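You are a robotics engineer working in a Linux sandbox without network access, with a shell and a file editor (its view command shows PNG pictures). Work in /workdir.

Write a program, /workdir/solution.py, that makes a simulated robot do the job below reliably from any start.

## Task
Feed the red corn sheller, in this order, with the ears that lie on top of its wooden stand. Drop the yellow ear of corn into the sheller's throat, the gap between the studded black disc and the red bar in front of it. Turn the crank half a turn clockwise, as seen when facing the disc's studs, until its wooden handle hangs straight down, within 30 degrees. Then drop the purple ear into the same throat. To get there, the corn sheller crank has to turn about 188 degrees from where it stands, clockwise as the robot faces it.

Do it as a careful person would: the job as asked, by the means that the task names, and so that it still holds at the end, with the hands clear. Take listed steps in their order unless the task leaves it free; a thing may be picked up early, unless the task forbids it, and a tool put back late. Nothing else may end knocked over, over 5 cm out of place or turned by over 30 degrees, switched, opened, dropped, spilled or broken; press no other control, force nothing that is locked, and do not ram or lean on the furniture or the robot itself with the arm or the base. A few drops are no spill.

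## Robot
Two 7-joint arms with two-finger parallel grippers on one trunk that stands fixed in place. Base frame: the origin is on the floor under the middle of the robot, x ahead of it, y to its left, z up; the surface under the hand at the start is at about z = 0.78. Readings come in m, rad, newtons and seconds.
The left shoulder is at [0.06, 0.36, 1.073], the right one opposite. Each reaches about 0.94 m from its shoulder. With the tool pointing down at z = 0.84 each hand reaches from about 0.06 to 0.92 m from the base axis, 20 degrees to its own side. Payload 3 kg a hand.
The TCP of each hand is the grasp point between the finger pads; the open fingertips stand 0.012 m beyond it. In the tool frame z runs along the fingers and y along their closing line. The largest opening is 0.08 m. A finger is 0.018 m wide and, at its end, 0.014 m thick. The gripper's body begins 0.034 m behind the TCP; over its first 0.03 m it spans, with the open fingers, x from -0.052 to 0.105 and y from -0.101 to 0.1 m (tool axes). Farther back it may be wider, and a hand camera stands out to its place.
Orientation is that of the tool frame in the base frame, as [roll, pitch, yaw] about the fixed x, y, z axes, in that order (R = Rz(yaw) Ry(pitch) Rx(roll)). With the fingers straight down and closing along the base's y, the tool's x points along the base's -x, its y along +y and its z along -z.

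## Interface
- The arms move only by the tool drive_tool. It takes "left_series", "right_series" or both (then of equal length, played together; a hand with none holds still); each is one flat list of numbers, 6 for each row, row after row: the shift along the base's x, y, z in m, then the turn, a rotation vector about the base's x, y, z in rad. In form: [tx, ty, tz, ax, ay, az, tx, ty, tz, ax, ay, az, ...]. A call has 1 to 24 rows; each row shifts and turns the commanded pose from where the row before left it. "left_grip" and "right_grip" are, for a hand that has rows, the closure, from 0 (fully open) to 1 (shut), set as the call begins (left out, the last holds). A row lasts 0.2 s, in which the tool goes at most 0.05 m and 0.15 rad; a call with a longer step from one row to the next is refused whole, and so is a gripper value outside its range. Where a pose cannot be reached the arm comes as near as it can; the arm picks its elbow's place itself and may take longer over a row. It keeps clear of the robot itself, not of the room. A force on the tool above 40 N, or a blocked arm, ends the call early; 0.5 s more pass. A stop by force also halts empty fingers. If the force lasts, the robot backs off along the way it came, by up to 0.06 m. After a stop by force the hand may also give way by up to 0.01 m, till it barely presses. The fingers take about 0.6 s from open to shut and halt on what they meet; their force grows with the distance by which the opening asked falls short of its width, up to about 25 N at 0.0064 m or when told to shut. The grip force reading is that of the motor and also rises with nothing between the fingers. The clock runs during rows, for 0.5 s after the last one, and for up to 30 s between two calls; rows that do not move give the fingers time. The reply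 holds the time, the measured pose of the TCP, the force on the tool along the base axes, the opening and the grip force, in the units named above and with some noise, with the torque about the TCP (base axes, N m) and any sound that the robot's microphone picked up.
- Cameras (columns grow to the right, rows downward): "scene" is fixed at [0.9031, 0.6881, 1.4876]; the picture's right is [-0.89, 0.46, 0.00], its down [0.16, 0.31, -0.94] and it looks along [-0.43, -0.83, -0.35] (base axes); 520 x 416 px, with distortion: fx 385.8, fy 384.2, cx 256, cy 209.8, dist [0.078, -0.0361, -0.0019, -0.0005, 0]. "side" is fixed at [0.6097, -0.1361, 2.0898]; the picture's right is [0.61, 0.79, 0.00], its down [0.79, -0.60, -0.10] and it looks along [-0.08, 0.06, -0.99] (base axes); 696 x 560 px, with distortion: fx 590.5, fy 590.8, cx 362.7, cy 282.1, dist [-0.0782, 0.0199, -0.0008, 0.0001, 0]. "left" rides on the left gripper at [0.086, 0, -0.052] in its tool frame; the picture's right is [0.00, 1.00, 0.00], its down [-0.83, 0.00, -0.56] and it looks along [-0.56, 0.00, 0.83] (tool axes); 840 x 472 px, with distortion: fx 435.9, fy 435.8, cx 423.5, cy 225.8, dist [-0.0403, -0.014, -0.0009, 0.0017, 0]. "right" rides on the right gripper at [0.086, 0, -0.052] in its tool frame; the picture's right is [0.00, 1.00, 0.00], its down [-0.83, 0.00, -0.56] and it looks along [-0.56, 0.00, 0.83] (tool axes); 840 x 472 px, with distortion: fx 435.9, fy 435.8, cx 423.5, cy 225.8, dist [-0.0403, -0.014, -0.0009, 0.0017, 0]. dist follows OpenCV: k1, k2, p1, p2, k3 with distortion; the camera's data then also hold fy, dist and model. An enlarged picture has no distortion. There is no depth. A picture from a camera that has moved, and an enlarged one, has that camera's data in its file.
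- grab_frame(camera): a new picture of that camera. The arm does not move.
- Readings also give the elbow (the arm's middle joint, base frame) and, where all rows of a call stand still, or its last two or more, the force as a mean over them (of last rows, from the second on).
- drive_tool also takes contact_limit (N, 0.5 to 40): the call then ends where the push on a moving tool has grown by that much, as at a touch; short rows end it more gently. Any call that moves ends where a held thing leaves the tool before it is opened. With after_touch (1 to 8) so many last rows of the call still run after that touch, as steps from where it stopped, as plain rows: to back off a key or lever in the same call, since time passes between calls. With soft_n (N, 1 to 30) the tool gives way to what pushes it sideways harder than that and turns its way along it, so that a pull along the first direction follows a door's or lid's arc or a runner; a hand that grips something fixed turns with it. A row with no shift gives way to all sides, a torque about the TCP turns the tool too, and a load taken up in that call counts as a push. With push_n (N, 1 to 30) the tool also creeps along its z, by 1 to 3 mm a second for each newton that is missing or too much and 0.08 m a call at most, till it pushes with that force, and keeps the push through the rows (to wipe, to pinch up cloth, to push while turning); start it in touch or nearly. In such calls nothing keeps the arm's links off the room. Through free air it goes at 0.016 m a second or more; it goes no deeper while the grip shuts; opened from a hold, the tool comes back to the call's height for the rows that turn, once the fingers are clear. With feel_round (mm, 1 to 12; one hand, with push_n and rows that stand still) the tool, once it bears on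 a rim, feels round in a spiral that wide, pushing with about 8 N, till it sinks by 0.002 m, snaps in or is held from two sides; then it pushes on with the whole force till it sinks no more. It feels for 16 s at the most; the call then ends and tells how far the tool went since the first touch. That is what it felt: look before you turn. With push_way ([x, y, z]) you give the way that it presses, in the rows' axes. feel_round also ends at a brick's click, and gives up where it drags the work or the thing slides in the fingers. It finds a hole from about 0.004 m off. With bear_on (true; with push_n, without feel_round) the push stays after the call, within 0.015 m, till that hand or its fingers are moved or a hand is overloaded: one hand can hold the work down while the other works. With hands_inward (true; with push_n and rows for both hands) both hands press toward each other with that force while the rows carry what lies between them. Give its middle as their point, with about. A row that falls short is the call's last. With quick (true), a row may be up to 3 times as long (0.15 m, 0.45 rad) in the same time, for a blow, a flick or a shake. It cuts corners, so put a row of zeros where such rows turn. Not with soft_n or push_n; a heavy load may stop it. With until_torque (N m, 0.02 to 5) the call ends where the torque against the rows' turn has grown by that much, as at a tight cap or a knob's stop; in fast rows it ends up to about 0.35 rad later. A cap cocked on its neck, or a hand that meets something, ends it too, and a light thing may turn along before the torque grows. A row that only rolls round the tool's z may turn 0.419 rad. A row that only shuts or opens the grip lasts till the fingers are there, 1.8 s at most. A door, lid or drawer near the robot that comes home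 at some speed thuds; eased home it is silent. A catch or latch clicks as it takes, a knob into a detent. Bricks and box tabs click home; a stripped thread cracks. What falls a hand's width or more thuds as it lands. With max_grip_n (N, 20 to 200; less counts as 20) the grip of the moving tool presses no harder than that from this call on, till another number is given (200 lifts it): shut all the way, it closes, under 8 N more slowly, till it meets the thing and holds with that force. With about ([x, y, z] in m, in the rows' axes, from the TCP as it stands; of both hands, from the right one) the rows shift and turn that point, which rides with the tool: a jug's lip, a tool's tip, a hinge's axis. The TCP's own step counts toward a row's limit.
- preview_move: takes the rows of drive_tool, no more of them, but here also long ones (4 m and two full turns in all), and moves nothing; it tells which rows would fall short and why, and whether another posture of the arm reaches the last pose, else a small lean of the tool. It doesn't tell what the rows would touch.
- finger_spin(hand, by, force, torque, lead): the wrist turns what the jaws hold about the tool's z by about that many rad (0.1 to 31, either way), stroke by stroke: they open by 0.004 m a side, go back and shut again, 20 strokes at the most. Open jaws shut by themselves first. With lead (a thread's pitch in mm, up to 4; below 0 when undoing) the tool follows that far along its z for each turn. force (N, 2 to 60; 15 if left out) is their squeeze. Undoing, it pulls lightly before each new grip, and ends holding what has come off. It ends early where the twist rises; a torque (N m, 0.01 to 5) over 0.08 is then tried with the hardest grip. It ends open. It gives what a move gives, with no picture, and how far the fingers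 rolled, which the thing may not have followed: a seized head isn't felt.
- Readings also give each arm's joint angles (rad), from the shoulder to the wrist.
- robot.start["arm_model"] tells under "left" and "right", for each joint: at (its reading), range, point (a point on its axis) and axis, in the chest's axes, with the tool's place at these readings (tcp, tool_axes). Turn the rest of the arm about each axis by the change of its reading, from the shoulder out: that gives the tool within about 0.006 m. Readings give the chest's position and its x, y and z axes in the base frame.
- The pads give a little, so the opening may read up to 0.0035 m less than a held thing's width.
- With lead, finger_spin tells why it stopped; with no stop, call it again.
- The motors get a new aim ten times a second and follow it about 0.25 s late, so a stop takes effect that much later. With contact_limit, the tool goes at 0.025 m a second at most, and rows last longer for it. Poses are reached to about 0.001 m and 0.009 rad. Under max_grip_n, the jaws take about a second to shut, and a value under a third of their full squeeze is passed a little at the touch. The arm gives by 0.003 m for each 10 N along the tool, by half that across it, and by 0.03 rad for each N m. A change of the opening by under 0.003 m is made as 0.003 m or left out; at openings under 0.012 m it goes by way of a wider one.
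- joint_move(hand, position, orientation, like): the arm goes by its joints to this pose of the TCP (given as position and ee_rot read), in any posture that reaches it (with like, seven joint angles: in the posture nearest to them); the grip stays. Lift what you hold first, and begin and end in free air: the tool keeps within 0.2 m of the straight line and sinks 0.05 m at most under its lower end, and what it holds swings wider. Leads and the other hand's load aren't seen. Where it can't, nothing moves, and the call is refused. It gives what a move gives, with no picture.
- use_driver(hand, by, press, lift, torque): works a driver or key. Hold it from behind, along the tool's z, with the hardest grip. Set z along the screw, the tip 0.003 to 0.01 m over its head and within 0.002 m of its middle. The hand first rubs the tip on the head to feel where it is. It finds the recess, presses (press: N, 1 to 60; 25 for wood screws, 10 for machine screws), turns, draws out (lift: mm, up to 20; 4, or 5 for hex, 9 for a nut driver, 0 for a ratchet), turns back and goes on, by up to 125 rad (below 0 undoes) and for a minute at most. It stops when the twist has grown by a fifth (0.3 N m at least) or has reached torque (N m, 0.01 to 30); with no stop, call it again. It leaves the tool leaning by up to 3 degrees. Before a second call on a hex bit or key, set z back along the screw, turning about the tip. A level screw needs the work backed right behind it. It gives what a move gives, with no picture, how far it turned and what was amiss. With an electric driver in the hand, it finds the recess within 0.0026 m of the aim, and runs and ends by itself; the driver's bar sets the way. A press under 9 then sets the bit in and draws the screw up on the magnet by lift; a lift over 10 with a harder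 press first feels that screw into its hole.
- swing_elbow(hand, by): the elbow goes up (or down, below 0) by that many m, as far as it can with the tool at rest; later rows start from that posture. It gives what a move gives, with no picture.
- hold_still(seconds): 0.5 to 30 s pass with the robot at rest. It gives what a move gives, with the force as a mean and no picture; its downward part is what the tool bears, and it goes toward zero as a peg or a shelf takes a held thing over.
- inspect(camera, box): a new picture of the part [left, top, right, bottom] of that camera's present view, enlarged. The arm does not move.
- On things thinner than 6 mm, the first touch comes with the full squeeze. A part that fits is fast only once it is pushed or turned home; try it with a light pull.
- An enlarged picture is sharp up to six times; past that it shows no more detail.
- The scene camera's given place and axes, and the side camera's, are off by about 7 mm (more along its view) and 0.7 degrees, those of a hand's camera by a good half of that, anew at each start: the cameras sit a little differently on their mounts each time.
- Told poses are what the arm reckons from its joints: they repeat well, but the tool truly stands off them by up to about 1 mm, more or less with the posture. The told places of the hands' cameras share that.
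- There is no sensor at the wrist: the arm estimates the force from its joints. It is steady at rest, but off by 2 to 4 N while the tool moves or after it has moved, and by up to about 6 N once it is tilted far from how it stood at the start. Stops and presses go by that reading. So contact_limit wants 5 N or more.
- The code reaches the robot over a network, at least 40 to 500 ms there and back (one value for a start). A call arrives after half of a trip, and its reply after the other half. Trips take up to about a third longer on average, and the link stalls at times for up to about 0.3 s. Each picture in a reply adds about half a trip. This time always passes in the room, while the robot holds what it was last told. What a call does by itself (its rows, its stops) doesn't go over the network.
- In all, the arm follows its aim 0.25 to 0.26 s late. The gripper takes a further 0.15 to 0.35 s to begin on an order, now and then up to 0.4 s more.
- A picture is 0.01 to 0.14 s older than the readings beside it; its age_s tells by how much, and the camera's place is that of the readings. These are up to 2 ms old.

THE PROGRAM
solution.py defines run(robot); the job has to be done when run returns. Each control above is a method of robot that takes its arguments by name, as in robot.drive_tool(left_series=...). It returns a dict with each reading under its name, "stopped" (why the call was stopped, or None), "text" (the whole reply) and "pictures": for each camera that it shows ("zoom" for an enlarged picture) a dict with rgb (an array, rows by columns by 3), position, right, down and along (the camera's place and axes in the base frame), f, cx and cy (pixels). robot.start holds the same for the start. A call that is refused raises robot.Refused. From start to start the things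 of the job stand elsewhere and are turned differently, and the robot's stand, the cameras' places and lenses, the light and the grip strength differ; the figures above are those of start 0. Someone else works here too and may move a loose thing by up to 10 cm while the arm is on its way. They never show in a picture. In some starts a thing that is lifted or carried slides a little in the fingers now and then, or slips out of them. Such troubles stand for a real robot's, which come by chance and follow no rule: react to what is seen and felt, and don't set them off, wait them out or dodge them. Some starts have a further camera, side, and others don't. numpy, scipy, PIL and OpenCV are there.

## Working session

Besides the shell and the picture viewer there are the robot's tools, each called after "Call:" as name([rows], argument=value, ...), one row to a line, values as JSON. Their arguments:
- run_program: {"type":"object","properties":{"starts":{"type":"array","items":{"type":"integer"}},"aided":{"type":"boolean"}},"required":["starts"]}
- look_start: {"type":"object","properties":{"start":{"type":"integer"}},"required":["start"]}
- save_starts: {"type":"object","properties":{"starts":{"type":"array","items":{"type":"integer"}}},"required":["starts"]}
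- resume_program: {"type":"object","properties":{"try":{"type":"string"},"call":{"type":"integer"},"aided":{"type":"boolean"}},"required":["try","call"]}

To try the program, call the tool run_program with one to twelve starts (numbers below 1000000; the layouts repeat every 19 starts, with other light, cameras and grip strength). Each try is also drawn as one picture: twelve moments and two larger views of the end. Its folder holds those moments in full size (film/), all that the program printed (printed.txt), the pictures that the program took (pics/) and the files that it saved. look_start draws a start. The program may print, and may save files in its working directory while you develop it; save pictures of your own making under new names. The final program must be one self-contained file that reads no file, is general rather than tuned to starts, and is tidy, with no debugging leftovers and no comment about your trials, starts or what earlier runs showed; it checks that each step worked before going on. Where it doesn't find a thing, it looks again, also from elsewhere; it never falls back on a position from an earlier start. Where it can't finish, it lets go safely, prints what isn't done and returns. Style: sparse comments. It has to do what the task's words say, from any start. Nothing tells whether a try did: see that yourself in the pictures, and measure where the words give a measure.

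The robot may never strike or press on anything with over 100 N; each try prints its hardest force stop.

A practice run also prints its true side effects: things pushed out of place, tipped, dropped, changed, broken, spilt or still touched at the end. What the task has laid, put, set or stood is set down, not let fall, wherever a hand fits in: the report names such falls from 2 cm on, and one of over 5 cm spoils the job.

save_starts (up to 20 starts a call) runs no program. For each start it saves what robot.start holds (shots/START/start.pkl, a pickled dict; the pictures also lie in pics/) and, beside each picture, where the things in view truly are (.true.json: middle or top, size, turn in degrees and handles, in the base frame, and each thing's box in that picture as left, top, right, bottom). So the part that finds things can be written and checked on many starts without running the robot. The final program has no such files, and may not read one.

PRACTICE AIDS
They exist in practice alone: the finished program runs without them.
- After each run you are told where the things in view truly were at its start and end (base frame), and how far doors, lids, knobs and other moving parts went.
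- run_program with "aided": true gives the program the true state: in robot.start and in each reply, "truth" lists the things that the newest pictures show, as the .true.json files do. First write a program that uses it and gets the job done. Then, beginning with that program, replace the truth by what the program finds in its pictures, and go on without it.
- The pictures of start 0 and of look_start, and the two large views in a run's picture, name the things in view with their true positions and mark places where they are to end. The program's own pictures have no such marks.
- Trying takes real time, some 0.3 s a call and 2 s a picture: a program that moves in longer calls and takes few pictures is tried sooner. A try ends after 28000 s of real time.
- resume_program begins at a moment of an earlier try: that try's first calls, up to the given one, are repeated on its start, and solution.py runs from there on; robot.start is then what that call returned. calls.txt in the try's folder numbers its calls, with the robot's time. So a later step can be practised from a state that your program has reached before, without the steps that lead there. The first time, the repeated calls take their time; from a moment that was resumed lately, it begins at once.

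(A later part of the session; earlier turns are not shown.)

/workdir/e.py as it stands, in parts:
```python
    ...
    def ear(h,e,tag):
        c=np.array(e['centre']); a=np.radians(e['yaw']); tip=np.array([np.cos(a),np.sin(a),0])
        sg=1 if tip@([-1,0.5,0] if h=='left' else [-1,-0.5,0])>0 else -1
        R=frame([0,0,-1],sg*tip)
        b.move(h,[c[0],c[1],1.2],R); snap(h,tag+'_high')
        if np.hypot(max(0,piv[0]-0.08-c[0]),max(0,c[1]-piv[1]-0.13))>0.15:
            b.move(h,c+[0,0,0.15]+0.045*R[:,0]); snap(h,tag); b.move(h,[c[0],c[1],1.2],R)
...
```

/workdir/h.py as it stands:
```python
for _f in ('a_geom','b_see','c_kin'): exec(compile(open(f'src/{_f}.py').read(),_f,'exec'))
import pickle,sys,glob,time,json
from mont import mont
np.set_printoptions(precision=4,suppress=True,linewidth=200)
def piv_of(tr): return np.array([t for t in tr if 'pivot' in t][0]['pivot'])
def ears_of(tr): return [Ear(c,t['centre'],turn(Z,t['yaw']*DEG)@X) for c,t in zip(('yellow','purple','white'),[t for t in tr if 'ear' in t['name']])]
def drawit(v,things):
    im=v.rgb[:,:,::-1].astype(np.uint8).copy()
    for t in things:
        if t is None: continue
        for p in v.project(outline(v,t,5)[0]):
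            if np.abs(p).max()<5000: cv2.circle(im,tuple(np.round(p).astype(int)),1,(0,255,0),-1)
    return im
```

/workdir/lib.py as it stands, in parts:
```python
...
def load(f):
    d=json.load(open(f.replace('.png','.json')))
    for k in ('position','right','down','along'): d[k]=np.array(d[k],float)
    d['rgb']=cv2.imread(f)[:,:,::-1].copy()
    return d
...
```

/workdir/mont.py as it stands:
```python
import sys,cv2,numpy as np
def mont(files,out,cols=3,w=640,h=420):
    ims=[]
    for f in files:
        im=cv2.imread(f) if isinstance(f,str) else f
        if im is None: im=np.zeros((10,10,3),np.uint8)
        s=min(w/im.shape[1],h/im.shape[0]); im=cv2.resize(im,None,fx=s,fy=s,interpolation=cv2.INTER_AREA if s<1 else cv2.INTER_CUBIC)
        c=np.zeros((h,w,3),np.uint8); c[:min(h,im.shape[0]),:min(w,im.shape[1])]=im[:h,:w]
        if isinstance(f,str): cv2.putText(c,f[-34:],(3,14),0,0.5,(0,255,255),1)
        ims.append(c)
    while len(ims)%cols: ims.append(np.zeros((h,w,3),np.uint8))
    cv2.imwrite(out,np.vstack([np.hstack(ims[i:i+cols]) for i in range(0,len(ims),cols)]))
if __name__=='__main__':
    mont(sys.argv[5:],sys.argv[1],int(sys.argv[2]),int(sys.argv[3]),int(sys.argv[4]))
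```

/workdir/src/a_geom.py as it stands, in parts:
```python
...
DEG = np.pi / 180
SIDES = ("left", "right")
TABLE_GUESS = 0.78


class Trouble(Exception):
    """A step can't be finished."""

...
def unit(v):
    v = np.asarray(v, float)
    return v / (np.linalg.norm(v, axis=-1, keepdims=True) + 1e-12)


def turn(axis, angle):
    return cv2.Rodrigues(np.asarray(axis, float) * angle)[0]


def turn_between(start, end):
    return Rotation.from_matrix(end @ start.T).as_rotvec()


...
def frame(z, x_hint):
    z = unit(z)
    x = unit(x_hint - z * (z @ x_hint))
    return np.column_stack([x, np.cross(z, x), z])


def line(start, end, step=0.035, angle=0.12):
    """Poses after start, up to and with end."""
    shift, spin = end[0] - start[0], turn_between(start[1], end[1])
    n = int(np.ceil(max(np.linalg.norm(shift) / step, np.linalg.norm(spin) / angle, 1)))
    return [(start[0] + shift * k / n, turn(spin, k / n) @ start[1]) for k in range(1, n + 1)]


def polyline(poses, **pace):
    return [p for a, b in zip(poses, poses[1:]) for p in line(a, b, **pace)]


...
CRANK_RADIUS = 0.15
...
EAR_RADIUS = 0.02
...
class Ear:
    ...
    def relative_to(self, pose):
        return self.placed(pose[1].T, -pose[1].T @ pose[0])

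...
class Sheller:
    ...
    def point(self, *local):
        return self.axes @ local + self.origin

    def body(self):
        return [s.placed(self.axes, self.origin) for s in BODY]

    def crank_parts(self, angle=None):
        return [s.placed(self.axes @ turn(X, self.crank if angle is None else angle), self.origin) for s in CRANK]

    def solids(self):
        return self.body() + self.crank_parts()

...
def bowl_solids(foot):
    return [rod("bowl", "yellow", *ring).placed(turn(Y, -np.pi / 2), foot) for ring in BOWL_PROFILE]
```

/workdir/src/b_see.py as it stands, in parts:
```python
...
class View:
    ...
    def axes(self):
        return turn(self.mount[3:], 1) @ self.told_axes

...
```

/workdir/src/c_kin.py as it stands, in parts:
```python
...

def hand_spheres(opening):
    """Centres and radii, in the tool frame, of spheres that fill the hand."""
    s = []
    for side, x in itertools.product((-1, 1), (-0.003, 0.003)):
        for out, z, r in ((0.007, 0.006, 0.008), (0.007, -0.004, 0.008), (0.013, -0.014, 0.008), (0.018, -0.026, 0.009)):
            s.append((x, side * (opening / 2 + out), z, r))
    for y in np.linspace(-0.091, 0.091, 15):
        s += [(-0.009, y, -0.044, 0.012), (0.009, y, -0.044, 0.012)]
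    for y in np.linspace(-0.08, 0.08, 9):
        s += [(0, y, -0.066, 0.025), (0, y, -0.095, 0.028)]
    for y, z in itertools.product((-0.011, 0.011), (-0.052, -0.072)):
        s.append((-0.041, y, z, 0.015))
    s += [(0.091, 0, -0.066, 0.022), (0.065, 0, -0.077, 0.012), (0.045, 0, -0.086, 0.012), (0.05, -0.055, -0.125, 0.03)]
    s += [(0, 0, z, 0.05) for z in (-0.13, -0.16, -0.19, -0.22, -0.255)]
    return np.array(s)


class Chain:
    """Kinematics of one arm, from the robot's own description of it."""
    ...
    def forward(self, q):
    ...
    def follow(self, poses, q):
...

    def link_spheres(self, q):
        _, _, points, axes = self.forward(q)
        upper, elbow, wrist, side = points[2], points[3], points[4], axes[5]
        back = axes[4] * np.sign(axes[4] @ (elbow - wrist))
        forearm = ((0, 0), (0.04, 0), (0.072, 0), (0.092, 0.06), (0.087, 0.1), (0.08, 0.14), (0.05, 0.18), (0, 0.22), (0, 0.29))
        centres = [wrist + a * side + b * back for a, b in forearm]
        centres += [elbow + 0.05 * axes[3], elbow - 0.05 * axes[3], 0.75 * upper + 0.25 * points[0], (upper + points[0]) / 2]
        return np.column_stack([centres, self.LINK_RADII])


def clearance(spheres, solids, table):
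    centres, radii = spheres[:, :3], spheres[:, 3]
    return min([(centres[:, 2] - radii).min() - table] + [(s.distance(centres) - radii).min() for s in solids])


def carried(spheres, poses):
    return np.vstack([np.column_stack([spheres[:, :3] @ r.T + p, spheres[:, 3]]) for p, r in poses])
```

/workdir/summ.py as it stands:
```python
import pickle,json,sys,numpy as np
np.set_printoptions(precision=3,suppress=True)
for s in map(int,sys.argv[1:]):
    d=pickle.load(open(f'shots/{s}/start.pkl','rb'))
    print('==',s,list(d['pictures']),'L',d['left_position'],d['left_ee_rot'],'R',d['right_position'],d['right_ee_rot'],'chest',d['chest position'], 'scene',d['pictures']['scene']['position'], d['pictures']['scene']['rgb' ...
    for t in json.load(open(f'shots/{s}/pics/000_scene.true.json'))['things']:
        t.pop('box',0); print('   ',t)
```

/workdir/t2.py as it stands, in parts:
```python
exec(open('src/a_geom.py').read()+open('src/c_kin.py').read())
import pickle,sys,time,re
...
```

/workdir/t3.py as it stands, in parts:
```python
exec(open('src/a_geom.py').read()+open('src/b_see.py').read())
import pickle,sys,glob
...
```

View /workdir/v/a.png

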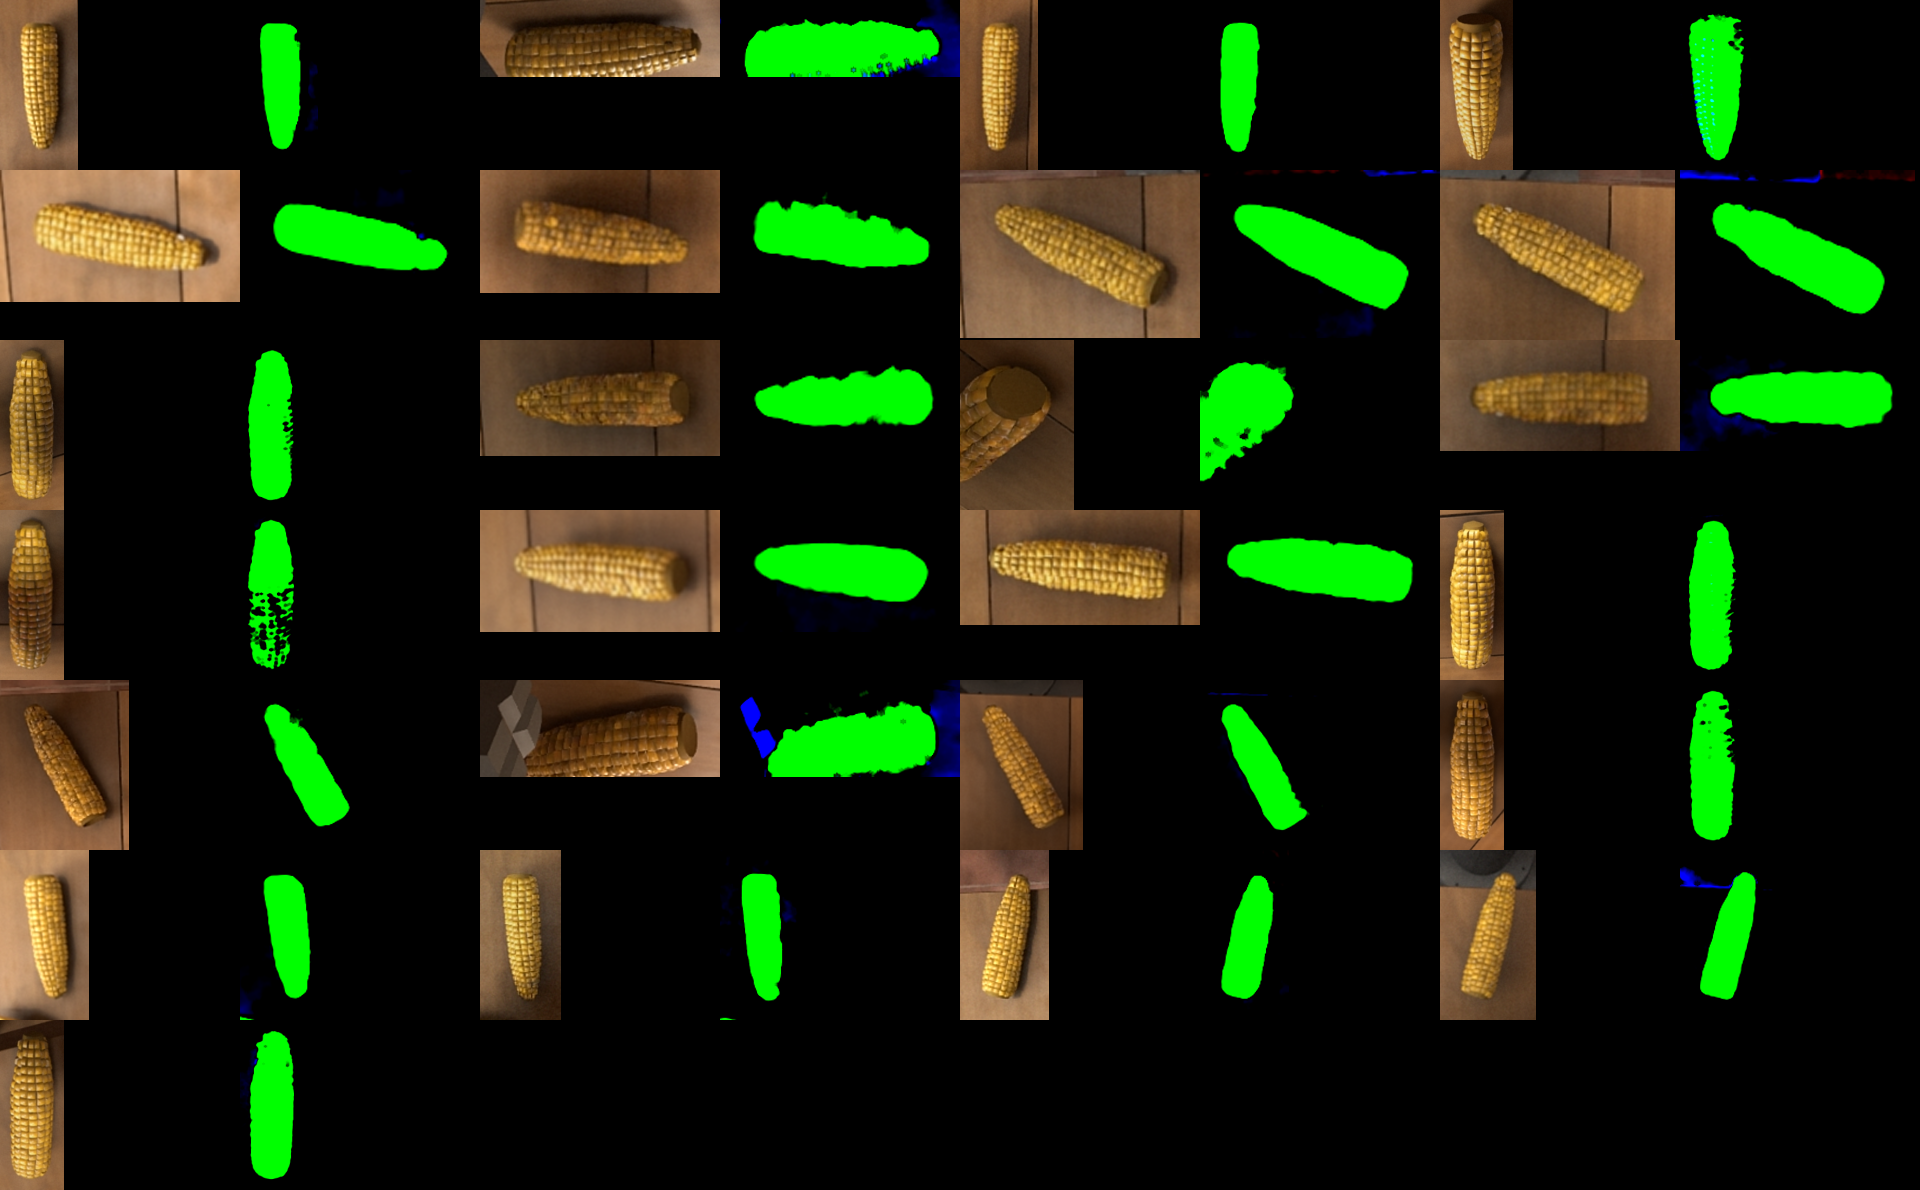

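```bash
cd /workdir && python3 - <<'EOF'
from h import *
d=pickle.load(open('shots/0/start.pkl','rb'))
for s in SIDES:
    c=Chain(d,s); print(s,c.low,c.high)
    for q in ([0,0.3,0,1.4,0,1.4,0],[0,0.2,0,1.5,0,1.45,0]):
        p,R,_,_=c.forward(np.array(q,float)); print(p,R[:,0],R[:,2])
print(open('shots/0/pics/000_scene.true.json').read()[:2500])
print({k:(v if k!='rgb' else 0) for k,v in d['pictures']['left'].items()})
EOF
python3 summ.py $(seq 0 18) | grep == | cut -c1-200; cat runs/004_start0/printed.txt | cut -c1-260 | tail -40
```

```text
left [-2.8623 -1.7279 -2.8623  0.1047 -2.8623 -0.576  -3.6477] [2.8623 1.7279 2.8623 3.0369 2.8623 3.1241 2.0769]
[0.7202 0.36   1.1795] [-0.9991  0.0001 -0.0416] [ 0.0416 -0.0001 -0.9991]
[0.6814 0.36   1.1908] [-1.      0.0002  0.0084] [-0.0084 -0.0001 -1.    ]
right [-2.8623 -1.7279 -2.8623  0.1047 -2.8623 -0.576  -3.6477] [2.8623 1.7279 2.8623 3.0369 2.8623 3.1241 2.0769]
[ 0.7201 -0.36    1.1796] [-0.9991  0.0002 -0.0415] [ 0.0415  0.     -0.9991]
[ 0.6813 -0.36    1.1908] [-1.      0.0002  0.0085] [-0.0085  0.0001 -1.    ]
{"time_s": 0.0, "things": [{"name": "dried corn ear", "centre": [0.331, -0.137, 0.799], "size": [0.15, 0.041, 0.041], "yaw": 54.0, "tilt": 1, "foot_top_z": [0.777, 0.821], "box": [298, 288, 313, 324]}, {"name": "corn sheller's throat", "top": [0.575, -0.18, 0.985], "size": [0.07, 0.176], "yaw": 0.0}, {"name": "corn sheller crank", "centre": [0.641, -0.177, 1.022], "handles": [[0.785, -0.159, 1.149]], "moves": "turns", "axis": [1.0, 0.0, 0.0], "pivot": [0.6, -0.18, 1.0], "now": 172.0, "shut_open": [0.0, 360.0], "box": [116, 213, 220, 277]}, {"name": "dried corn ear", "centre": [0.468, 0.068, 0.799], "size": [0.15, 0.041, 0.041], "yaw": -54.0, "tilt": 1, "foot_top_z": [0.777, 0.821], "box": [275, 351, 337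, 383]}]}
{'position': array([0.3206, 0.0591, 1.43  ]), 'right': array([ 0.0002,  1.    , -0.0001]), 'down': array([ 0.8266, -0.0001,  0.5627]), 'along': array([ 0.5627, -0.0002, -0.8266]), 'f': 435.9, 'cx': 423.5, 'cy': 225.8, 'fy': 435.8, 'dist': array([-0.0403, -0.014 , -0.0009,  0.0017,  0.    ]), 'model': 'radial', 'age_s': 0.051, 'rgb': 0}
== 0 ['scene', 'right', 'left', 'side'] L [0.4063, 0.0588, 1.3773] [3.141, 0.0, 3.142] R [0.3968, -0.2791, 1.4158] [-3.142, 0.0, 3.142] chest [0.0, 0.0001, 1.0729] scene [0.903 0.688 1.488] (416, 520,
== 1 ['scene', 'right', 'left', 'side'] L [0.4598, 0.1551, 1.3774] [3.141, 0.0, -3.142] R [0.4464, -0.1902, 1.3774] [3.141, 0.0, -3.142] chest [-0.0, 0.0002, 1.0728] scene [0.892 0.851 1.438] (416, 52
== 2 ['scene', 'right', 'left', 'side'] L [0.4533, 0.1749, 1.4075] [3.142, 0.0, -3.14] R [0.386, -0.1424, 1.4126] [3.141, 0.0, 3.138] chest [0.0, -0.0001, 1.0731] scene [1.007 0.757 1.459] (416, 520, 
== 3 ['scene', 'right', 'left', 'side'] L [0.3238, 0.0894, 1.4617] [-3.141, 0.0, 3.14] R [0.2943, -0.1621, 1.4928] [-3.142, 0.0, 3.141] chest [-0.0, -0.0001, 1.0729] scene [0.978 0.694 1.404] (416, 52
== 4 ['scene', 'right', 'left', 'side'] L [0.4222, 0.2379, 1.4038] [-3.14, 0.002, 3.14] R [0.3107, -0.1277, 1.4704] [-3.141, 0.0, -3.142] chest [0.0, 0.0001, 1.0731] scene [1.156 0.677 1.455] (416, 52
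== 5 ['scene', 'right', 'left', 'side'] L [0.4683, 0.1263, 1.3773] [3.142, 0.0, -3.141] R [0.3675, -0.183, 1.4479] [3.141, 0.0, 3.142] chest [0.0001, 0.0001, 1.0728] scene [1.374 0.821 1.595] (416, 52
== 6 ['scene', 'right', 'left', 'side'] L [0.3821, 0.1508, 1.4406] [-3.142, 0.0, 3.141] R [0.3488, -0.2157, 1.4612] [-3.142, 0.0, 3.141] chest [0.0, 0.0001, 1.0729] scene [1.189 1.453 1.734] (416, 520
== 7 ['scene', 'right', 'left', 'side'] L [0.4053, 0.0658, 1.3776] [-3.14, 0.0, -3.141] R [0.2658, -0.2062, 1.4952] [3.141, 0.0, 3.14] chest [0.0001, -0.0001, 1.0729] scene [0.692 0.761 1.454] (416, 5
== 8 ['scene', 'right', 'left', 'side'] L [0.3918, 0.1232, 1.429] [-3.14, 0.002, -3.141] R [0.2976, -0.1568, 1.4721] [3.142, 0.0, 3.14] chest [-0.0, -0.0002, 1.0732] scene [ 0.475 -0.909  1.49 ] (416,
== 9 ['scene', 'right', 'left', 'side'] L [0.4507, 0.1791, 1.4053] [3.141, 0.0, 3.141] R [0.3607, -0.1963, 1.4409] [3.14, 0.001, -3.142] chest [-0.0, -0.0002, 1.073] scene [ 0.479 -0.909  1.444] (416,
== 10 ['scene', 'right', 'left', 'side'] L [0.3995, 0.093, 1.4005] [-3.142, 0.0, -3.142] R [0.4377, -0.2092, 1.403] [3.141, 0.002, 3.14] chest [-0.0001, 0.0001, 1.073] scene [1.014 0.701 1.43 ] (416, 
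== 11 ['scene', 'right', 'left', 'side'] L [0.449, 0.1831, 1.3776] [3.141, 0.0, 3.141] R [0.3015, -0.1486, 1.4924] [-3.14, 0.002, 3.138] chest [-0.0, 0.0, 1.0732] scene [1.055 0.681 1.454] (416, 520, 
== 12 ['scene', 'right', 'left', 'side'] L [0.4377, 0.2103, 1.4117] [-3.141, -0.004, -3.141] R [0.3187, -0.1051, 1.463] [-3.142, 0.0, 3.141] chest [0.0001, -0.0002, 1.0731] scene [1.294 0.438 1.318] (
== 13 ['scene', 'right', 'left', 'side'] L [0.4705, 0.1171, 1.3772] [-3.141, -0.002, 3.14] R [0.3963, -0.2793, 1.4088] [-3.141, 0.0, -3.141] chest [-0.0, -0.0, 1.0731] scene [ 0.569 -0.929  1.437] (41
== 14 ['scene', 'right', 'left', 'side'] L [0.3135, 0.1194, 1.4664] [-3.141, 0.0, -3.142] R [0.3207, -0.1016, 1.4678] [-3.142, 0.002, 3.14] chest [-0.0, -0.0, 1.073] scene [0.909 0.804 1.474] (416, 52
== 15 ['scene', 'right', 'left', 'side'] L [0.3901, 0.1294, 1.4604] [-3.14, -0.002, -3.14] R [0.3214, -0.0995, 1.4519] [3.142, 0.003, -3.136] chest [0.0002, -0.0001, 1.0728] scene [1.177 0.585 1.521] 
== 16 ['scene', 'right', 'left', 'side'] L [0.4936, 0.155, 1.3774] [3.141, 0.0, -3.141] R [0.4418, -0.2895, 1.3777] [3.142, 0.0, -3.141] chest [-0.0, 0.0001, 1.073] scene [1.359 0.336 1.313] (416, 520
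== 17 ['scene', 'right', 'left', 'side'] L [0.3055, 0.139, 1.4614] [3.141, 0.0, 3.141] R [0.3716, -0.1746, 1.4558] [3.142, 0.0, -3.142] chest [-0.0002, -0.0001, 1.073] scene [1.173 0.599 1.293] (416, 
== 18 ['scene', 'right', 'left', 'side'] L [0.4394, 0.2075, 1.4031] [-3.14, 0.0, -3.142] R [0.3024, -0.1458, 1.4857] [3.14, 0.001, 3.141] chest [-0.0001, -0.0002, 1.0729] scene [1.028 0.727 1.539] (41
  ear [-0.132  0.248 -0.201] -54.0 1
move right [ 0.7  -0.45  1.2 ] err [ 0.0003 -0.0012  0.0002] 0.003 q [-0.565, 0.215, 0.262, 1.59, 0.695, 1.339, -3.526] F [-1.1, -0.5, -0.8] w 0.08
move left [0.468 0.068 1.2  ] err [-0.0004  0.0001 -0.0002] 0.008 q [0.768, -0.188, -0.131, 1.948, -0.03, 1.386, -0.304] F [-1.5, 1.5, 0.6] w 0.08
move left [0.468 0.068 0.801] err [-0.0003  0.0004  0.0005] 0.004 q [0.749, 0.387, -0.113, 2.377, 0.106, 0.384, -0.398] F [-0.8, -0.2, -0.1] w 0.08
grip 1 0.0386 25.4 [-0.4, -0.2, -0.2] [0.01, -0.09, 0.01] [0.4674, 0.0682, 0.8013] []
move left [0.468 0.068 1.17 ] err [ 0.0007 -0.0002 -0.0001] 0.003 q [0.737, -0.187, -0.105, 2.023, -0.023, 1.309, -0.305] F [-0.7, -1.2, -1.8] w 0.0386
move left [ 0.53 -0.18  1.17] err [0.0006 0.0008 0.0009] 0.007 q [0.939, 0.382, -0.031, 1.363, -0.264, 1.199, -0.585] F [0.9, -0.1, -1.7] w 0.0386
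move left [ 0.563 -0.18   1.08 ] err [-0.0005 -0.0012 -0.0006] 0.002 q [0.901, 0.48, -0.035, 1.445, -0.276, 1.014, -0.574] F [0.4, 0.3, -0.5] w 0.0386
  ear [-0.019 -0.004  0.008] 89.0 3
  crank 295.6
  ear [-0.037 -0.002  0.077] -89.0 19
  ear [ 0.154  0.28  -0.201] -90.0 1
grip 0.35 0.0498 0.1 [-8.1, 3.9, -2.5] [-0.02, 0.06, 0.03] [0.5592, -0.1812, 1.0781] []
t: 68.0
left_position: [0.5592, -0.1812, 1.0781]
left_ee_rot: [2.815, 0.004, 1.573]
left_force: [-8.1, 3.9, -2.5]
left_mean force: [-4.56, 2.66, -1.7]
left_moment: [-0.02, 0.06, 0.03]
left_gripper_width: 0.0498
left_finger_force: 0.1
left_joint angles: [0.902, 0.476, -0.033, 1.452, -0.274, 1.016, -0.572]
left_elbow: [0.197, 0.19, 1.3159]
right_position: [0.7004, -0.4504, 1.2003]
right_ee_rot: [-2.433, -0.201, -0.166]
right_force: [-1.9, -1.3, -0.1]
right_mean force: [-1.76, -1.47, 0.06]
right_moment: [-0.04, 0.04, -0.22]
right_gripper_width: 0.08
right_finger_force: 0.1
right_joint angles: [-0.565, 0.216, 0.262, 1.588, 0.695, 1.339, -3.527]
right_elbow: [0.194, -0.4199, 1.365]
left joints allow a turn about the tool's z of: [3.142, -2.793]
chest position: [-0.0002, 0.0002, 1.0729]
chest axes: [[1.0, 0.0, 0.0003], [0.0, 1.0, -0.0001], [-0.0003, 0.0001, 1.0]]
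move left [ 0.53 -0.18  1.2 ] err [ 0.0034 -0.0001  0.0013] 0.004 q [0.92, 0.398, -0.007, 1.26, -0.265, 1.283, -0.606] F [0.8, -0.5, -0.9] w 0.0517
move left [0.35 0.3  1.3 ] err [0.0004 0.001  0.0007] 0.003 q [0.588, -0.78, -0.215, 2.145, -0.154, 1.766, 0.407] F [-0.6, -1.1, -1.1] w 0.0796
  ear [-0.019 -0.004  0.008] 89.0 3
  crank 295.6
  ear [-0.045  0.006  0.036] -93.0 43
```

```bash
cd /workdir && python3 - <<'EOF'
s=open('src/c_kin.py').read()
s=s.replace('''    def link_spheres(self, q):''','''    def postures(self, pose, swings=(0,)):
        """Joint angles for the pose, with the elbow swung aside by each of these angles."""
        for swing in swings:
            for roll in (-0.8, -2.6, 1.0):
                seed = np.array([0, 0.2 + abs(swing), swing, 1.5, 0, 1.45 - abs(swing), roll])
                path = self.follow(line(self.forward(seed)[:2], pose, step=0.1, angle=0.4), seed)
                if path:
                    yield path[-1]
                    break

    def link_spheres(self, q):''')
s+='''

def backed(pose, distance):
    return pose[0] - distance * pose[1][:, 2], pose[1]


def raised(pose, height):
    return np.append(pose[0][:2], max(pose[0][2], height)), pose[1]


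class Arm:
    def __init__(self, robot, side, readings):
        self.robot, self.side, self.readings = robot, side, readings
        self.chain = Chain(robot.start, side)
        picture = robot.start["pictures"][side]
        position, rotation = self.pose
        self.camera_place = (np.array(picture["position"]) - position) @ rotation
        self.camera_axes = np.array([picture[k] for k in ("right", "down", "along")]) @ rotation
        self.rest = np.array([0.33, 0.48 if side == "left" else -0.48, 1.35]), frame(-Z, -X)

    def reading(self, name):
        return np.array(self.readings[f"{self.side}_{name}"], float)

    @property
    def pose(self):
        return self.reading("position"), Rotation.from_euler("xyz", self.reading("ee_rot")).as_matrix()

    @property
    def joints(self):
        return self.reading("joint angles")

    @property
    def width(self):
        return float(self.reading("gripper_width"))

    def is_at(self, pose):
        position, rotation = self.pose
        return np.linalg.norm(pose[0] - position) < 0.005 and np.linalg.norm(turn_between(rotation, pose[1])) < 0.05

    def looking(self, eye, target):
        """The pose that puts the hand's camera at eye, facing the target."""
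        along = unit(target - eye)
        down = frame(along, Z)[:, 0]
        rotation = np.column_stack([np.cross(down, along), down, along]) @ self.camera_axes
        rotation = frame(rotation[:, 2], rotation[:, 0])
        return eye - rotation @ self.camera_place, rotation

    def drive(self, poses, **options):
        """One row from each pose to the next; False if the move was stopped."""
        rows = [np.append(b[0] - a[0], turn_between(a[1], b[1])) for a, b in zip(poses, poses[1:])]
        for k in range(0, len(rows), 24):
            reply = self.robot.drive_tool(**{f"{self.side}_series": np.ravel(rows[k:k + 24]).tolist()}, **options)
            self.readings.update(reply)
            if reply["stopped"]:
                return False
        return True

    def go(self, *poses, step=0.035, **options):
        start = self.pose
        return self.drive([start] + polyline([start, *poses], step=step), **options) and self.is_at(poses[-1])

    def feel_to(self, pose):
        return self.go(pose, step=0.005, contact_limit=TOUCH)

    def grip(self, opening):
        self.drive([self.pose] * 2, **{f"{self.side}_grip": float(np.clip(1 - opening / FULL_OPENING, 0, 1))})
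        return self.width

    def travel(self, pose, posture=None):
        """Takes the empty hand up, across above everything, and down to the pose."""
        if self.is_at(pose) and posture is None:
            return
        high = raised(pose, FREE_HEIGHT)
        if self.pose[0][2] < FREE_HEIGHT - 0.005 and not self.go(raised(self.pose, FREE_HEIGHT)):
            raise Trouble(f"the {self.side} hand can't rise")
        if posture is None:
            posture = next(self.chain.postures(high), self.joints)
        try:
            self.readings.update(self.robot.joint_move(
                hand=self.side, position=high[0].tolist(), like=posture.tolist(),
                orientation=Rotation.from_matrix(high[1]).as_euler("xyz").tolist()))
        except self.robot.Refused:
            self.go(high)
        if not (self.is_at(pose) or self.is_at(high) and self.go(pose)):
            raise Trouble(f"the {self.side} hand didn't get where it was sent")
'''
open('src/c_kin.py','w').write(s)
s=open('src/a_geom.py').read()
s=s.replace('''TABLE_GUESS = 0.78
''','''TABLE_GUESS = 0.78
FREE_HEIGHT = TABLE_GUESS + 0.48  # a hand up here clears everything on the stand
FULL_OPENING = 0.08
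TOUCH = 8  # N
''')
open('src/a_geom.py','w').write(s)
EOF
cat > src/d_plan.py <<'EOF'


# ---------------------------------------------------------------- planning

def rehearse(arm, stations, posture, solids, table, opening, held=None):
    """The least clearance along these poses and the posture at their end; -inf and None if out of reach."""
    poses = polyline(stations, step=0.015, angle=0.15)
    path = arm.chain.follow(poses, posture)
    if path is None:
        return -np.inf, None
    load = hand_spheres(opening) if held is None else np.vstack([hand_spheres(opening), held.spheres()])
    spheres = np.vstack([carried(load, poses)] + [arm.chain.link_spheres(q) for q in path])
    return clearance(spheres, solids, table), path[-1]


def over_throat(sheller, held, way, ahead=-0.047, height=0.135, lean=5):
    """The hand's pose that has the held ear level and lengthwise over the throat."""
    down = sheller.axes @ turn(Y, -lean * DEG) @ -Z
    rotation = frame(way * sheller.axes[:, 1], down) @ frame(held.axis, Z).T
    return sheller.point(ahead, 0, height) - rotation @ held.centre, rotation


def plan_release(sheller, held, way, opening, solids):
    """The lowest pose over the throat that leaves the fingers room to open; or None."""
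    spheres = np.vstack([hand_spheres(opening), held.spheres()])
    for height, ahead, lean in itertools.product(np.arange(0.055, 0.11, 0.005), (-0.044, -0.048, -0.052), (5, 10, 15)):
        pose = over_throat(sheller, held, way, ahead, height, lean)
        if clearance(carried(spheres, [pose]), solids, sheller.table) > 0.005:
            return pose
    return None


def plan_carry(arm, start, posture, sheller, held, solids):
    """The poses that take a held ear from start to above the throat, and the way its tip will point; or None."""
    ends = {way: over_throat(sheller, held, way) for way in (1, -1)}
    for way in sorted(ends, key=lambda w: np.linalg.norm(turn_between(start[1], ends[w][1]))):
        stations = [start, raised(start, ends[way][0][2]), ends[way]]
        if rehearse(arm, stations, posture, solids, sheller.table, 2 * EAR_RADIUS, held)[0] > 0.008:
            return stations[1:], way
    return None


class Grasp:
    """A way to take an ear: its camera's side, where along the ear, and how the hand is turned off the plumb."""

    def __init__(self, arm, facing, offset, roll, pitch, skew, opening):
        self.arm, self.facing, self.offset, self.opening = arm, facing, offset, opening
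        self.roll, self.pitch, self.skew = roll * DEG, pitch * DEG, skew * DEG
        self.aside = np.zeros(3)

    def pose(self, ear):
        level = turn(Z, self.skew) @ frame(self.facing * ear.axis, -Z)[:, ::-1] * (1, -1, 1)
        rotation = level @ turn(X, self.roll) @ turn(Y, self.pitch)
        return backed((ear.centre + self.offset * self.facing * ear.axis, rotation), 0.022 * abs(self.roll))

    def hover(self, ear):
        position, rotation = backed(self.pose(ear), 0.14)
        return position + (0.04 - self.offset) * rotation[:, 0] + self.aside, rotation

    def held(self, ear):
        position, rotation = self.pose(ear)
        return ear.relative_to((position, turn(Z, -self.skew) @ rotation))

    def awkwardness(self, ear):
        to_shoulder = self.arm.chain.points[0] - ear.centre
        return (3 * np.linalg.norm(to_shoulder) - 0.5 * self.facing * ear.axis @ unit(to_shoulder)
                + 40 * abs(self.offset - 0.008) + 3 * abs(self.roll) + 3 * abs(self.pitch) + 6 * abs(self.skew)
                - 20 * self.opening)


def plan_grasp(arms, ear, sheller, solids):
    """The plainest grasp with room for the hand and arm, and the posture to come down from."""
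    grasps = [Grasp(*choice) for choice in itertools.product(
        arms, (1, -1), (0.008, 0.022, 0.036), (0, -13, 13), (0, -15, 15, -30, 30), (0, -15, 15, -30, 30), (0.076, 0.058))]
    grasps = sorted((g for g in grasps if g.opening > 0.05 + 0.03 * abs(g.skew)), key=lambda g: g.awkwardness(ear))
    for margin in (0.016, 0.009, 0.004):
        floor = sheller.table + 0.002 - margin
        for grasp in grasps:
            arm, pose, held = grasp.arm, grasp.pose(ear), grasp.held(ear)
            if clearance(carried(hand_spheres(grasp.opening), [pose]), solids, floor) < margin:
                continue
            posture = next(arm.chain.postures(pose), None)
            if posture is None or grasp.skew and clearance(carried(held.spheres(), [pose]), solids, 0) < 0:
                continue
            for distance in (0, 0.04, 0.08):
                grasp.aside = distance * unit((ear.centre - sheller.origin) * (1, 1, 0))
                hover = grasp.hover(ear)
                low, at_hover = rehearse(arm, [pose, backed(pose, 0.05), hover], posture, solids, floor, grasp.opening)
                if low < margin:
                    continue
                lift = line(backed(pose, 0.05), hover, step=0.015)
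                high, on_top = rehearse(arm, [hover, raised(hover, FREE_HEIGHT)], at_hover, solids, floor, FULL_OPENING)
                if (min(high, clearance(carried(held.spheres(), lift), solids, 0)) > margin
                        and plan_carry(arm, hover, at_hover, sheller, held, solids)
                        and plan_release(sheller, held, 1, 0.05, solids)):
                    return grasp, on_top
    raise Trouble(f"there is no room to grasp the {ear.paint} ear")


def plan_crank(arm, sheller, solids):
    """The hand's poses round the crank's arc to straight down, and the posture to come down from.

    The hand leans to the side that the handle passes, and more so at the bottom, to stay clear of the shaft."""
    def on_handle(angle, along, side_leans, fore_leans):
        side, fore = (np.interp(angle, (0, np.pi), leans) * DEG for leans in (side_leans, fore_leans))
        rotation = sheller.axes @ turn(X, side) @ turn(Y, -fore) @ frame(-Z, X)
        return sheller.point(along, -CRANK_RADIUS * np.sin(angle), CRANK_RADIUS * np.cos(angle)), rotation

    angles = np.linspace(sheller.crank, np.pi, 2 + int(abs(np.pi - sheller.crank) / (4 * DEG)))
    options = []
    for along, side, fore in itertools.product((0.195, 0.207), (45, 50, 55), (0, 8)):
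        arc = [on_handle(a, along, (32, side), (14, fore)) for a in angles]
        fixed = solids + sheller.crank_parts(np.pi)[:1]
        for posture in arm.chain.postures(arc[-1], (0, 0.3, 0.6, 0.9, 1.2)):
            room = rehearse(arm, [arc[-1], backed(arc[-1], 0.1)], posture, fixed, sheller.table, 0.05)[0]
            options.append((min(room, 0.02) - 0.2 * (along - 0.195), arc, posture))
    for room, arc, posture in sorted(options, key=lambda option: -option[0]):
        ready = backed(arc[0], 0.11)
        least, on_top = rehearse(arm, arc[::-1] + [ready, raised(ready, FREE_HEIGHT)], posture, solids, sheller.table, 0.03)
        if min(room, least) > 0.003:
            plan_crank.info = (room, least, posture, arc[-1][0] - sheller.origin, arc[-1][1][:, 2])
            return arc, on_top
    raise Trouble("the arm can't follow the crank's arc")
EOF
sed -i "s/('a_geom','b_see','c_kin')/('a_geom','b_see','c_kin','d_plan')/" h.py
sed -i 's/^def hand_spheres/@functools.lru_cache(maxsize=None)\ndef hand_spheres/' src/c_kin.py
cat > t11.py <<'EOF'
from h import *
class R: pass
for s in range(19):
    r=R(); r.start=pickle.load(open(f'shots/{s}/start.pkl','rb'))
    arms=[Arm(r,k,r.start) for k in SIDES]
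    T={}
    tr=max((json.load(open(f))['things'] for f in glob.glob(f'shots/{s}/pics/*.true.json')),key=len)
    piv=piv_of(tr); E=ears_of(tr); sh=Sheller(piv,0,-8*DEG); bowl=bowl_solids(piv+[-0.015,-0.005,-0.22])
    print(s,piv)
    if 'g' in sys.argv[1]:
      for k in (0,1):
        t=time.time()
        try:
            g,q=plan_grasp(arms,E[k],sh,sh.solids()+bowl+E[k+1:])
            print('   ',E[k].paint,E[k].centre-piv,g.arm.side,g.facing,g.offset,np.round(np.array([g.roll,g.pitch,g.skew])/DEG),g.opening,g.aside,q.round(2),round(time.time()-t,1))
        except Trouble as e: print(e)
    if 'c' in sys.argv[1]:
        t=time.time()
        try:
            arc,q=plan_crank(arms[1],sh,sh.body()+bowl); print('    crank',*[np.round(x,3) for x in plan_crank.info],q.round(2),round(time.time()-t,1))
        except Trouble as e: print(e)
EOF
python3 t11.py gc
```

```text
0 [ 0.6  -0.18  1.  ]
    yellow [-0.269  0.043 -0.201] right -1 0.008 [0. 0. 0.] 0.076 [-0.  0. -0.] [ 0.37 -0.76  0.18  2.25  0.12  1.64 -0.44] 0.1
    purple [-0.132  0.248 -0.201] left -1 0.008 [0. 0. 0.] 0.076 [-0.  0. -0.] [ 0.31 -0.3   0.23  1.9   0.07  1.53 -0.41] 0.1
    crank 0.02 0.026 [-0.246  1.003  0.497  1.326  0.479  0.902 -3.416] [ 0.195 -0.    -0.15 ] [ 0.     0.707 -0.707] [-0.27  0.39  0.47  1.26  0.35  1.21 -3.  ] 0.5
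1 [ 0.6  -0.08  1.  ]
    yellow [-0.231  0.085 -0.201] left -1 0.008 [0. 0. 0.] 0.076 [-0.  0. -0.] [ 0.49 -0.37  0.34  1.95  0.12  1.54  0.79] 0.1
    purple [-0.145  0.32  -0.201] left 1 0.008 [0. 0. 0.] 0.076 [-0.  0. -0.] [ 0.09 -0.46  0.09  2.05  0.04  1.55 -1.55] 0.1
    crank 0.02 0.026 [-0.127  1.079  0.561  1.241  0.401  0.817 -3.276] [ 0.195 -0.    -0.15 ] [ 0.     0.707 -0.707] [-0.13  0.46  0.52  1.18  0.24  1.14 -2.83] 0.4
2 [ 0.6  -0.13  1.  ]
    yellow [-0.267  0.089 -0.201] right 1 0.008 [0. 0. 0.] 0.076 [-0.  0. -0.] [ 0.41 -0.54  0.28  2.09  0.14  1.57 -0.92] 0.1
    purple [-0.164  0.383 -0.201] left 1 0.008 [0. 0. 0.] 0.076 [-0.  0. -0.] [ 0.14 -0.63  0.07  2.18  0.04  1.59 -0.42] 0.1
    crank 0.02 0.026 [-0.19   1.034  0.531  1.299  0.446  0.851 -3.35 ] [ 0.195 -0.    -0.15 ] [ 0.     0.707 -0.707] [-0.21  0.41  0.49  1.23  0.3   1.17 -2.92] 0.4
3 [ 0.6  -0.13  1.  ]
    yellow [-0.262  0.038 -0.201] right 1 0.008 [0. 0. 0.] 0.076 [-0.  0. -0.] [ 0.39 -0.63  0.21  2.17  0.12  1.59 -0.92] 0.1
    purple [-0.171  0.24  -0.201] left 1 0.008 [0. 0. 0.] 0.076 [-0.  0. -0.] [ 0.37 -0.46  0.21  2.04  0.09  1.55  0.45] 0.1
    crank 0.02 0.026 [-0.19   1.034  0.53   1.299  0.446  0.852 -3.35 ] [ 0.195 -0.    -0.15 ] [ 0.     0.707 -0.707] [-0.21  0.41  0.49  1.23  0.3   1.17 -2.92] 0.4
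4 [ 0.65 -0.08  1.  ]
    yellow [-0.188  0.023 -0.201] left -1 0.036 [  0. -15.   0.] 0.076 [-0.  0. -0.] [ 0.26 -0.3   0.36  1.95  0.28  1.28 -0.73] 0.1
    purple [-0.116  0.351 -0.201] left 1 0.008 [0. 0. 0.] 0.076 [-0.  0. -0.] [ 0.17 -0.35  0.03  1.96  0.01  1.53  0.27] 0.1
    crank 0.02 0.017 [-0.039  1.353  0.585  0.732  0.348  1.042 -3.231] [ 0.195 -0.    -0.15 ] [ 0.     0.766 -0.643] [ 0.03  0.79  0.45  0.63  0.12  1.36 -2.78] 0.5
5 [ 0.6  -0.13  1.  ]
    yellow [-0.265  0.067 -0.201] right 1 0.008 [0. 0. 0.] 0.076 [-0.  0. -0.] [ 0.45 -0.61  0.28  2.14  0.16  1.59  0.18] 0.1
    purple [-0.203  0.317 -0.201] left -1 0.008 [0. 0. 0.] 0.076 [-0.  0. -0.] [ 0.21 -0.62  0.12  2.17  0.07  1.59 -1.07] 0.1
    crank 0.02 0.026 [-0.191  1.033  0.53   1.3    0.447  0.852 -3.351] [ 0.195 -0.    -0.15 ] [ 0.     0.707 -0.707] [-0.21  0.41  0.49  1.23  0.3   1.17 -2.92] 0.4
6 [ 0.65 -0.13  1.  ]
    yellow [-0.244  0.051 -0.201] left -1 0.008 [0. 0. 0.] 0.076 [-0.  0. -0.] [ 0.45 -0.13  0.4   1.72  0.05  1.54 -0.29] 0.1
    purple [-0.196  0.314 -0.201] left 1 0.008 [0. 0. 0.] 0.076 [-0.  0. -0.] [ 0.32 -0.45  0.14  2.04  0.06  1.55  1.09] 0.1
    crank 0.02 0.017 [-0.124  1.288  0.557  0.841  0.393  1.054 -3.299] [ 0.195 -0.    -0.15 ] [ 0.     0.766 -0.643] [-0.08  0.7   0.45  0.78  0.19  1.33 -2.86] 0.6
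7 [ 0.6  -0.18  1.  ]
    yellow [-0.198  0.063 -0.201] right -1 0.008 [0. 0. 0.] 0.076 [-0.  0. -0.] [ 0.37 -0.54  0.22  2.1   0.11  1.57  0.51] 0.1
    purple [-0.139  0.216 -0.201] left -1 0.008 [0. 0. 0.] 0.076 [-0.  0. -0.] [ 0.39 -0.26  0.25  1.86  0.07  1.53  0.06] 0.1
    crank 0.02 0.026 [-0.246  1.003  0.496  1.327  0.48   0.902 -3.416] [ 0.195 -0.    -0.15 ] [ 0.     0.707 -0.707] [-0.27  0.39  0.46  1.26  0.35  1.21 -3.  ] 0.4
8 [ 0.6  -0.13  1.  ]
    yellow [-0.289  0.062 -0.201] right 1 0.008 [0. 0. 0.] 0.076 [-0.  0. -0.] [ 0.47 -0.62  0.33  2.14  0.19  1.6   1.02] 0.1
    purple [-0.138  0.259 -0.201] left -1 0.008 [0. 0. 0.] 0.076 [-0.  0. -0.] [ 0.3  -0.42  0.17  2.01  0.07  1.54 -0.09] 0.1
    crank 0.02 0.026 [-0.19   1.034  0.531  1.299  0.446  0.851 -3.35 ] [ 0.195 -0.    -0.15 ] [ 0.     0.707 -0.707] [-0.21  0.41  0.49  1.24  0.3   1.17 -2.92] 0.5
9 [ 0.6  -0.13  1.  ]
    yellow [-0.234  0.049 -0.201] left -1 0.008 [0. 0. 0.] 0.076 [-0.  0. -0.] [ 0.5  -0.21  0.42  1.8   0.08  1.54  0.07] 0.1
    purple [-0.22   0.286 -0.201] left 1 0.008 [0. 0. 0.] 0.076 [-0.  0. -0.] [ 0.33 -0.67  0.18  2.2   0.11  1.61  0.27] 0.1
    crank 0.02 0.026 [-0.19   1.034  0.531  1.299  0.446  0.851 -3.35 ] [ 0.195 -0.    -0.15 ] [ 0.     0.707 -0.707] [-0.21  0.41  0.49  1.23  0.3   1.17 -2.92] 0.5
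10 [ 0.6  -0.13  1.  ]
    yellow [-0.268  0.094 -0.201] right -1 0.008 [0. 0. 0.] 0.076 [-0.  0. -0.] [ 0.48 -0.51  0.35  2.06  0.17  1.57  0.91] 0.1
    purple [-0.2    0.269 -0.201] left 1 0.008 [0. 0. 0.] 0.076 [-0.  0. -0.] [ 0.38 -0.49  0.22  2.06  0.1   1.56  1.43] 0.1
    crank 0.02 0.026 [-0.191  1.034  0.531  1.298  0.446  0.852 -3.35 ] [ 0.195 -0.    -0.15 ] [ 0.     0.707 -0.707] [-0.21  0.41  0.49  1.23  0.3   1.17 -2.92] 0.5
11 [ 0.65 -0.13  1.  ]
    yellow [-0.191  0.086 -0.201] left 1 0.022 [  0. -15.   0.] 0.076 [-0.  0. -0.] [ 0.17 -0.19  0.38  1.82  0.32  1.41 -1.24] 0.1
    purple [-0.141  0.248 -0.201] left 1 0.008 [0. 0. 0.] 0.076 [-0.  0. -0.] [ 0.25 -0.27  0.18  1.87  0.05  1.53 -0.47] 0.1
    crank 0.02 0.017 [-0.124  1.289  0.557  0.841  0.393  1.054 -3.3  ] [ 0.195 -0.    -0.15 ] [ 0.     0.766 -0.643] [-0.08  0.7   0.45  0.78  0.19  1.33 -2.86] 0.5
12 [ 0.6  -0.08  1.  ]
    yellow [-0.287  0.089 -0.201] left 1 0.008 [0. 0. 0.] 0.076 [-0.  0. -0.] [ 0.51 -0.5   0.39  2.04  0.18  1.57  0.87] 0.1
    purple [-0.219  0.289 -0.201] left 1 0.008 [0. 0. 0.] 0.076 [-0.  0. -0.] [ 0.2  -0.71  0.1   2.23  0.07  1.62 -0.85] 0.1
    crank 0.02 0.026 [-0.127  1.08   0.562  1.241  0.4    0.816 -3.276] [ 0.195 -0.    -0.15 ] [ 0.     0.707 -0.707] [-0.13  0.46  0.52  1.18  0.24  1.14 -2.83] 0.5
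13 [ 0.6  -0.18  1.  ]
    yellow [-0.246  0.067 -0.201] right 1 0.008 [0. 0. 0.] 0.076 [-0.  0. -0.] [ 0.4  -0.58  0.28  2.12  0.15  1.58  1.34] 0.1
    purple [-0.163  0.314 -0.201] left -1 0.008 [0. 0. 0.] 0.076 [-0.  0. -0.] [ 0.2  -0.39  0.2   1.98  0.07  1.54 -1.54] 0.1
    crank 0.02 0.026 [-0.246  1.004  0.497  1.326  0.479  0.902 -3.416] [ 0.195 -0.    -0.15 ] [ 0.     0.707 -0.707] [-0.27  0.39  0.47  1.26  0.35  1.21 -3.  ] 0.5
14 [ 0.6  -0.08  1.  ]
    yellow [-0.288  0.08  -0.201] right 1 0.008 [0. 0. 0.] 0.076 [-0.  0. -0.] [ 0.47 -0.52  0.35  2.07  0.17  1.57 -0.38] 0.1
    purple [-0.191  0.271 -0.201] left 1 0.008 [0. 0. 0.] 0.076 [-0.  0. -0.] [ 0.3  -0.59  0.17  2.14  0.09  1.58  1.04] 0.1
    crank 0.02 0.026 [-0.127  1.08   0.562  1.241  0.401  0.816 -3.276] [ 0.195 -0.    -0.15 ] [ 0.     0.707 -0.707] [-0.13  0.46  0.52  1.18  0.24  1.14 -2.83] 0.4
15 [ 0.65 -0.08  1.  ]
    yellow [-0.199  0.051 -0.201] left -1 0.022 [0. 0. 0.] 0.076 [-0.  0. -0.] [ 0.35 -0.12  0.35  1.72  0.04  1.54 -0.75] 0.1
    purple [-0.127  0.304 -0.201] left 1 0.008 [0. 0. 0.] 0.076 [-0.  0. -0.] [ 0.23 -0.35  0.07  1.95  0.02  1.54  0.37] 0.1
    crank 0.02 0.017 [-0.04   1.35   0.585  0.738  0.349  1.04  -3.232] [ 0.195 -0.    -0.15 ] [ 0.     0.766 -0.643] [ 0.03  0.78  0.45  0.63  0.13  1.36 -2.78] 0.5
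16 [ 0.65 -0.18  1.  ]
    yellow [-0.216  0.056 -0.201] right 1 0.008 [0. 0. 0.] 0.076 [-0.  0. -0.] [ 0.28 -0.48  0.18  2.06  0.08  1.55 -0.48] 0.1
    purple [-0.097  0.351 -0.201] left 1 0.008 [0. 0. 0.] 0.076 [-0.  0. -0.] [ 0.34 -0.18  0.07  1.79  0.01  1.53  0.81] 0.1
    crank 0.02 0.014 [-0.19   1.254  0.526  0.887  0.425  1.094 -3.357] [ 0.195 -0.    -0.15 ] [ 0.     0.766 -0.643] [-0.16  0.66  0.43  0.84  0.24  1.35 -2.94] 0.5
17 [ 0.6  -0.08  1.  ]
    yellow [-0.171  0.049 -0.201] left -1 0.036 [  0. -15.  15.] 0.076 [-0.  0. -0.] [ 0.22 -0.39  0.34  2.02  0.33  1.32 -0.88] 0.3
    purple [-0.066  0.23  -0.201] left -1 0.008 [0. 0. 0.] 0.076 [-0.011   0.0384 -0.    ] [ 0.34 -0.28  0.07  1.89  0.02  1.53  0.89] 0.1
    crank 0.02 0.026 [-0.127  1.081  0.562  1.239  0.4    0.817 -3.275] [ 0.195 -0.    -0.15 ] [ 0.     0.707 -0.707] [-0.13  0.46  0.52  1.18  0.24  1.14 -2.83] 0.5
18 [ 0.6  -0.08  1.  ]
    yellow [-0.236  0.079 -0.201] right -1 0.008 [0. 0. 0.] 0.076 [-0.  0. -0.] [ 0.48 -0.39  0.35  1.97  0.13  1.55  0.58] 0.1
    purple [-0.204  0.328 -0.201] left -1 0.008 [0. 0. 0.] 0.076 [-0.  0. -0.] [ 0.12 -0.62  0.06  2.17  0.03  1.59 -1.66] 0.1
    crank 0.02 0.026 [-0.127  1.08   0.562  1.24   0.4    0.816 -3.275] [ 0.195 -0.    -0.15 ] [ 0.     0.707 -0.707] [-0.13  0.46  0.52  1.18  0.24  1.14 -2.83] 0.5
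```

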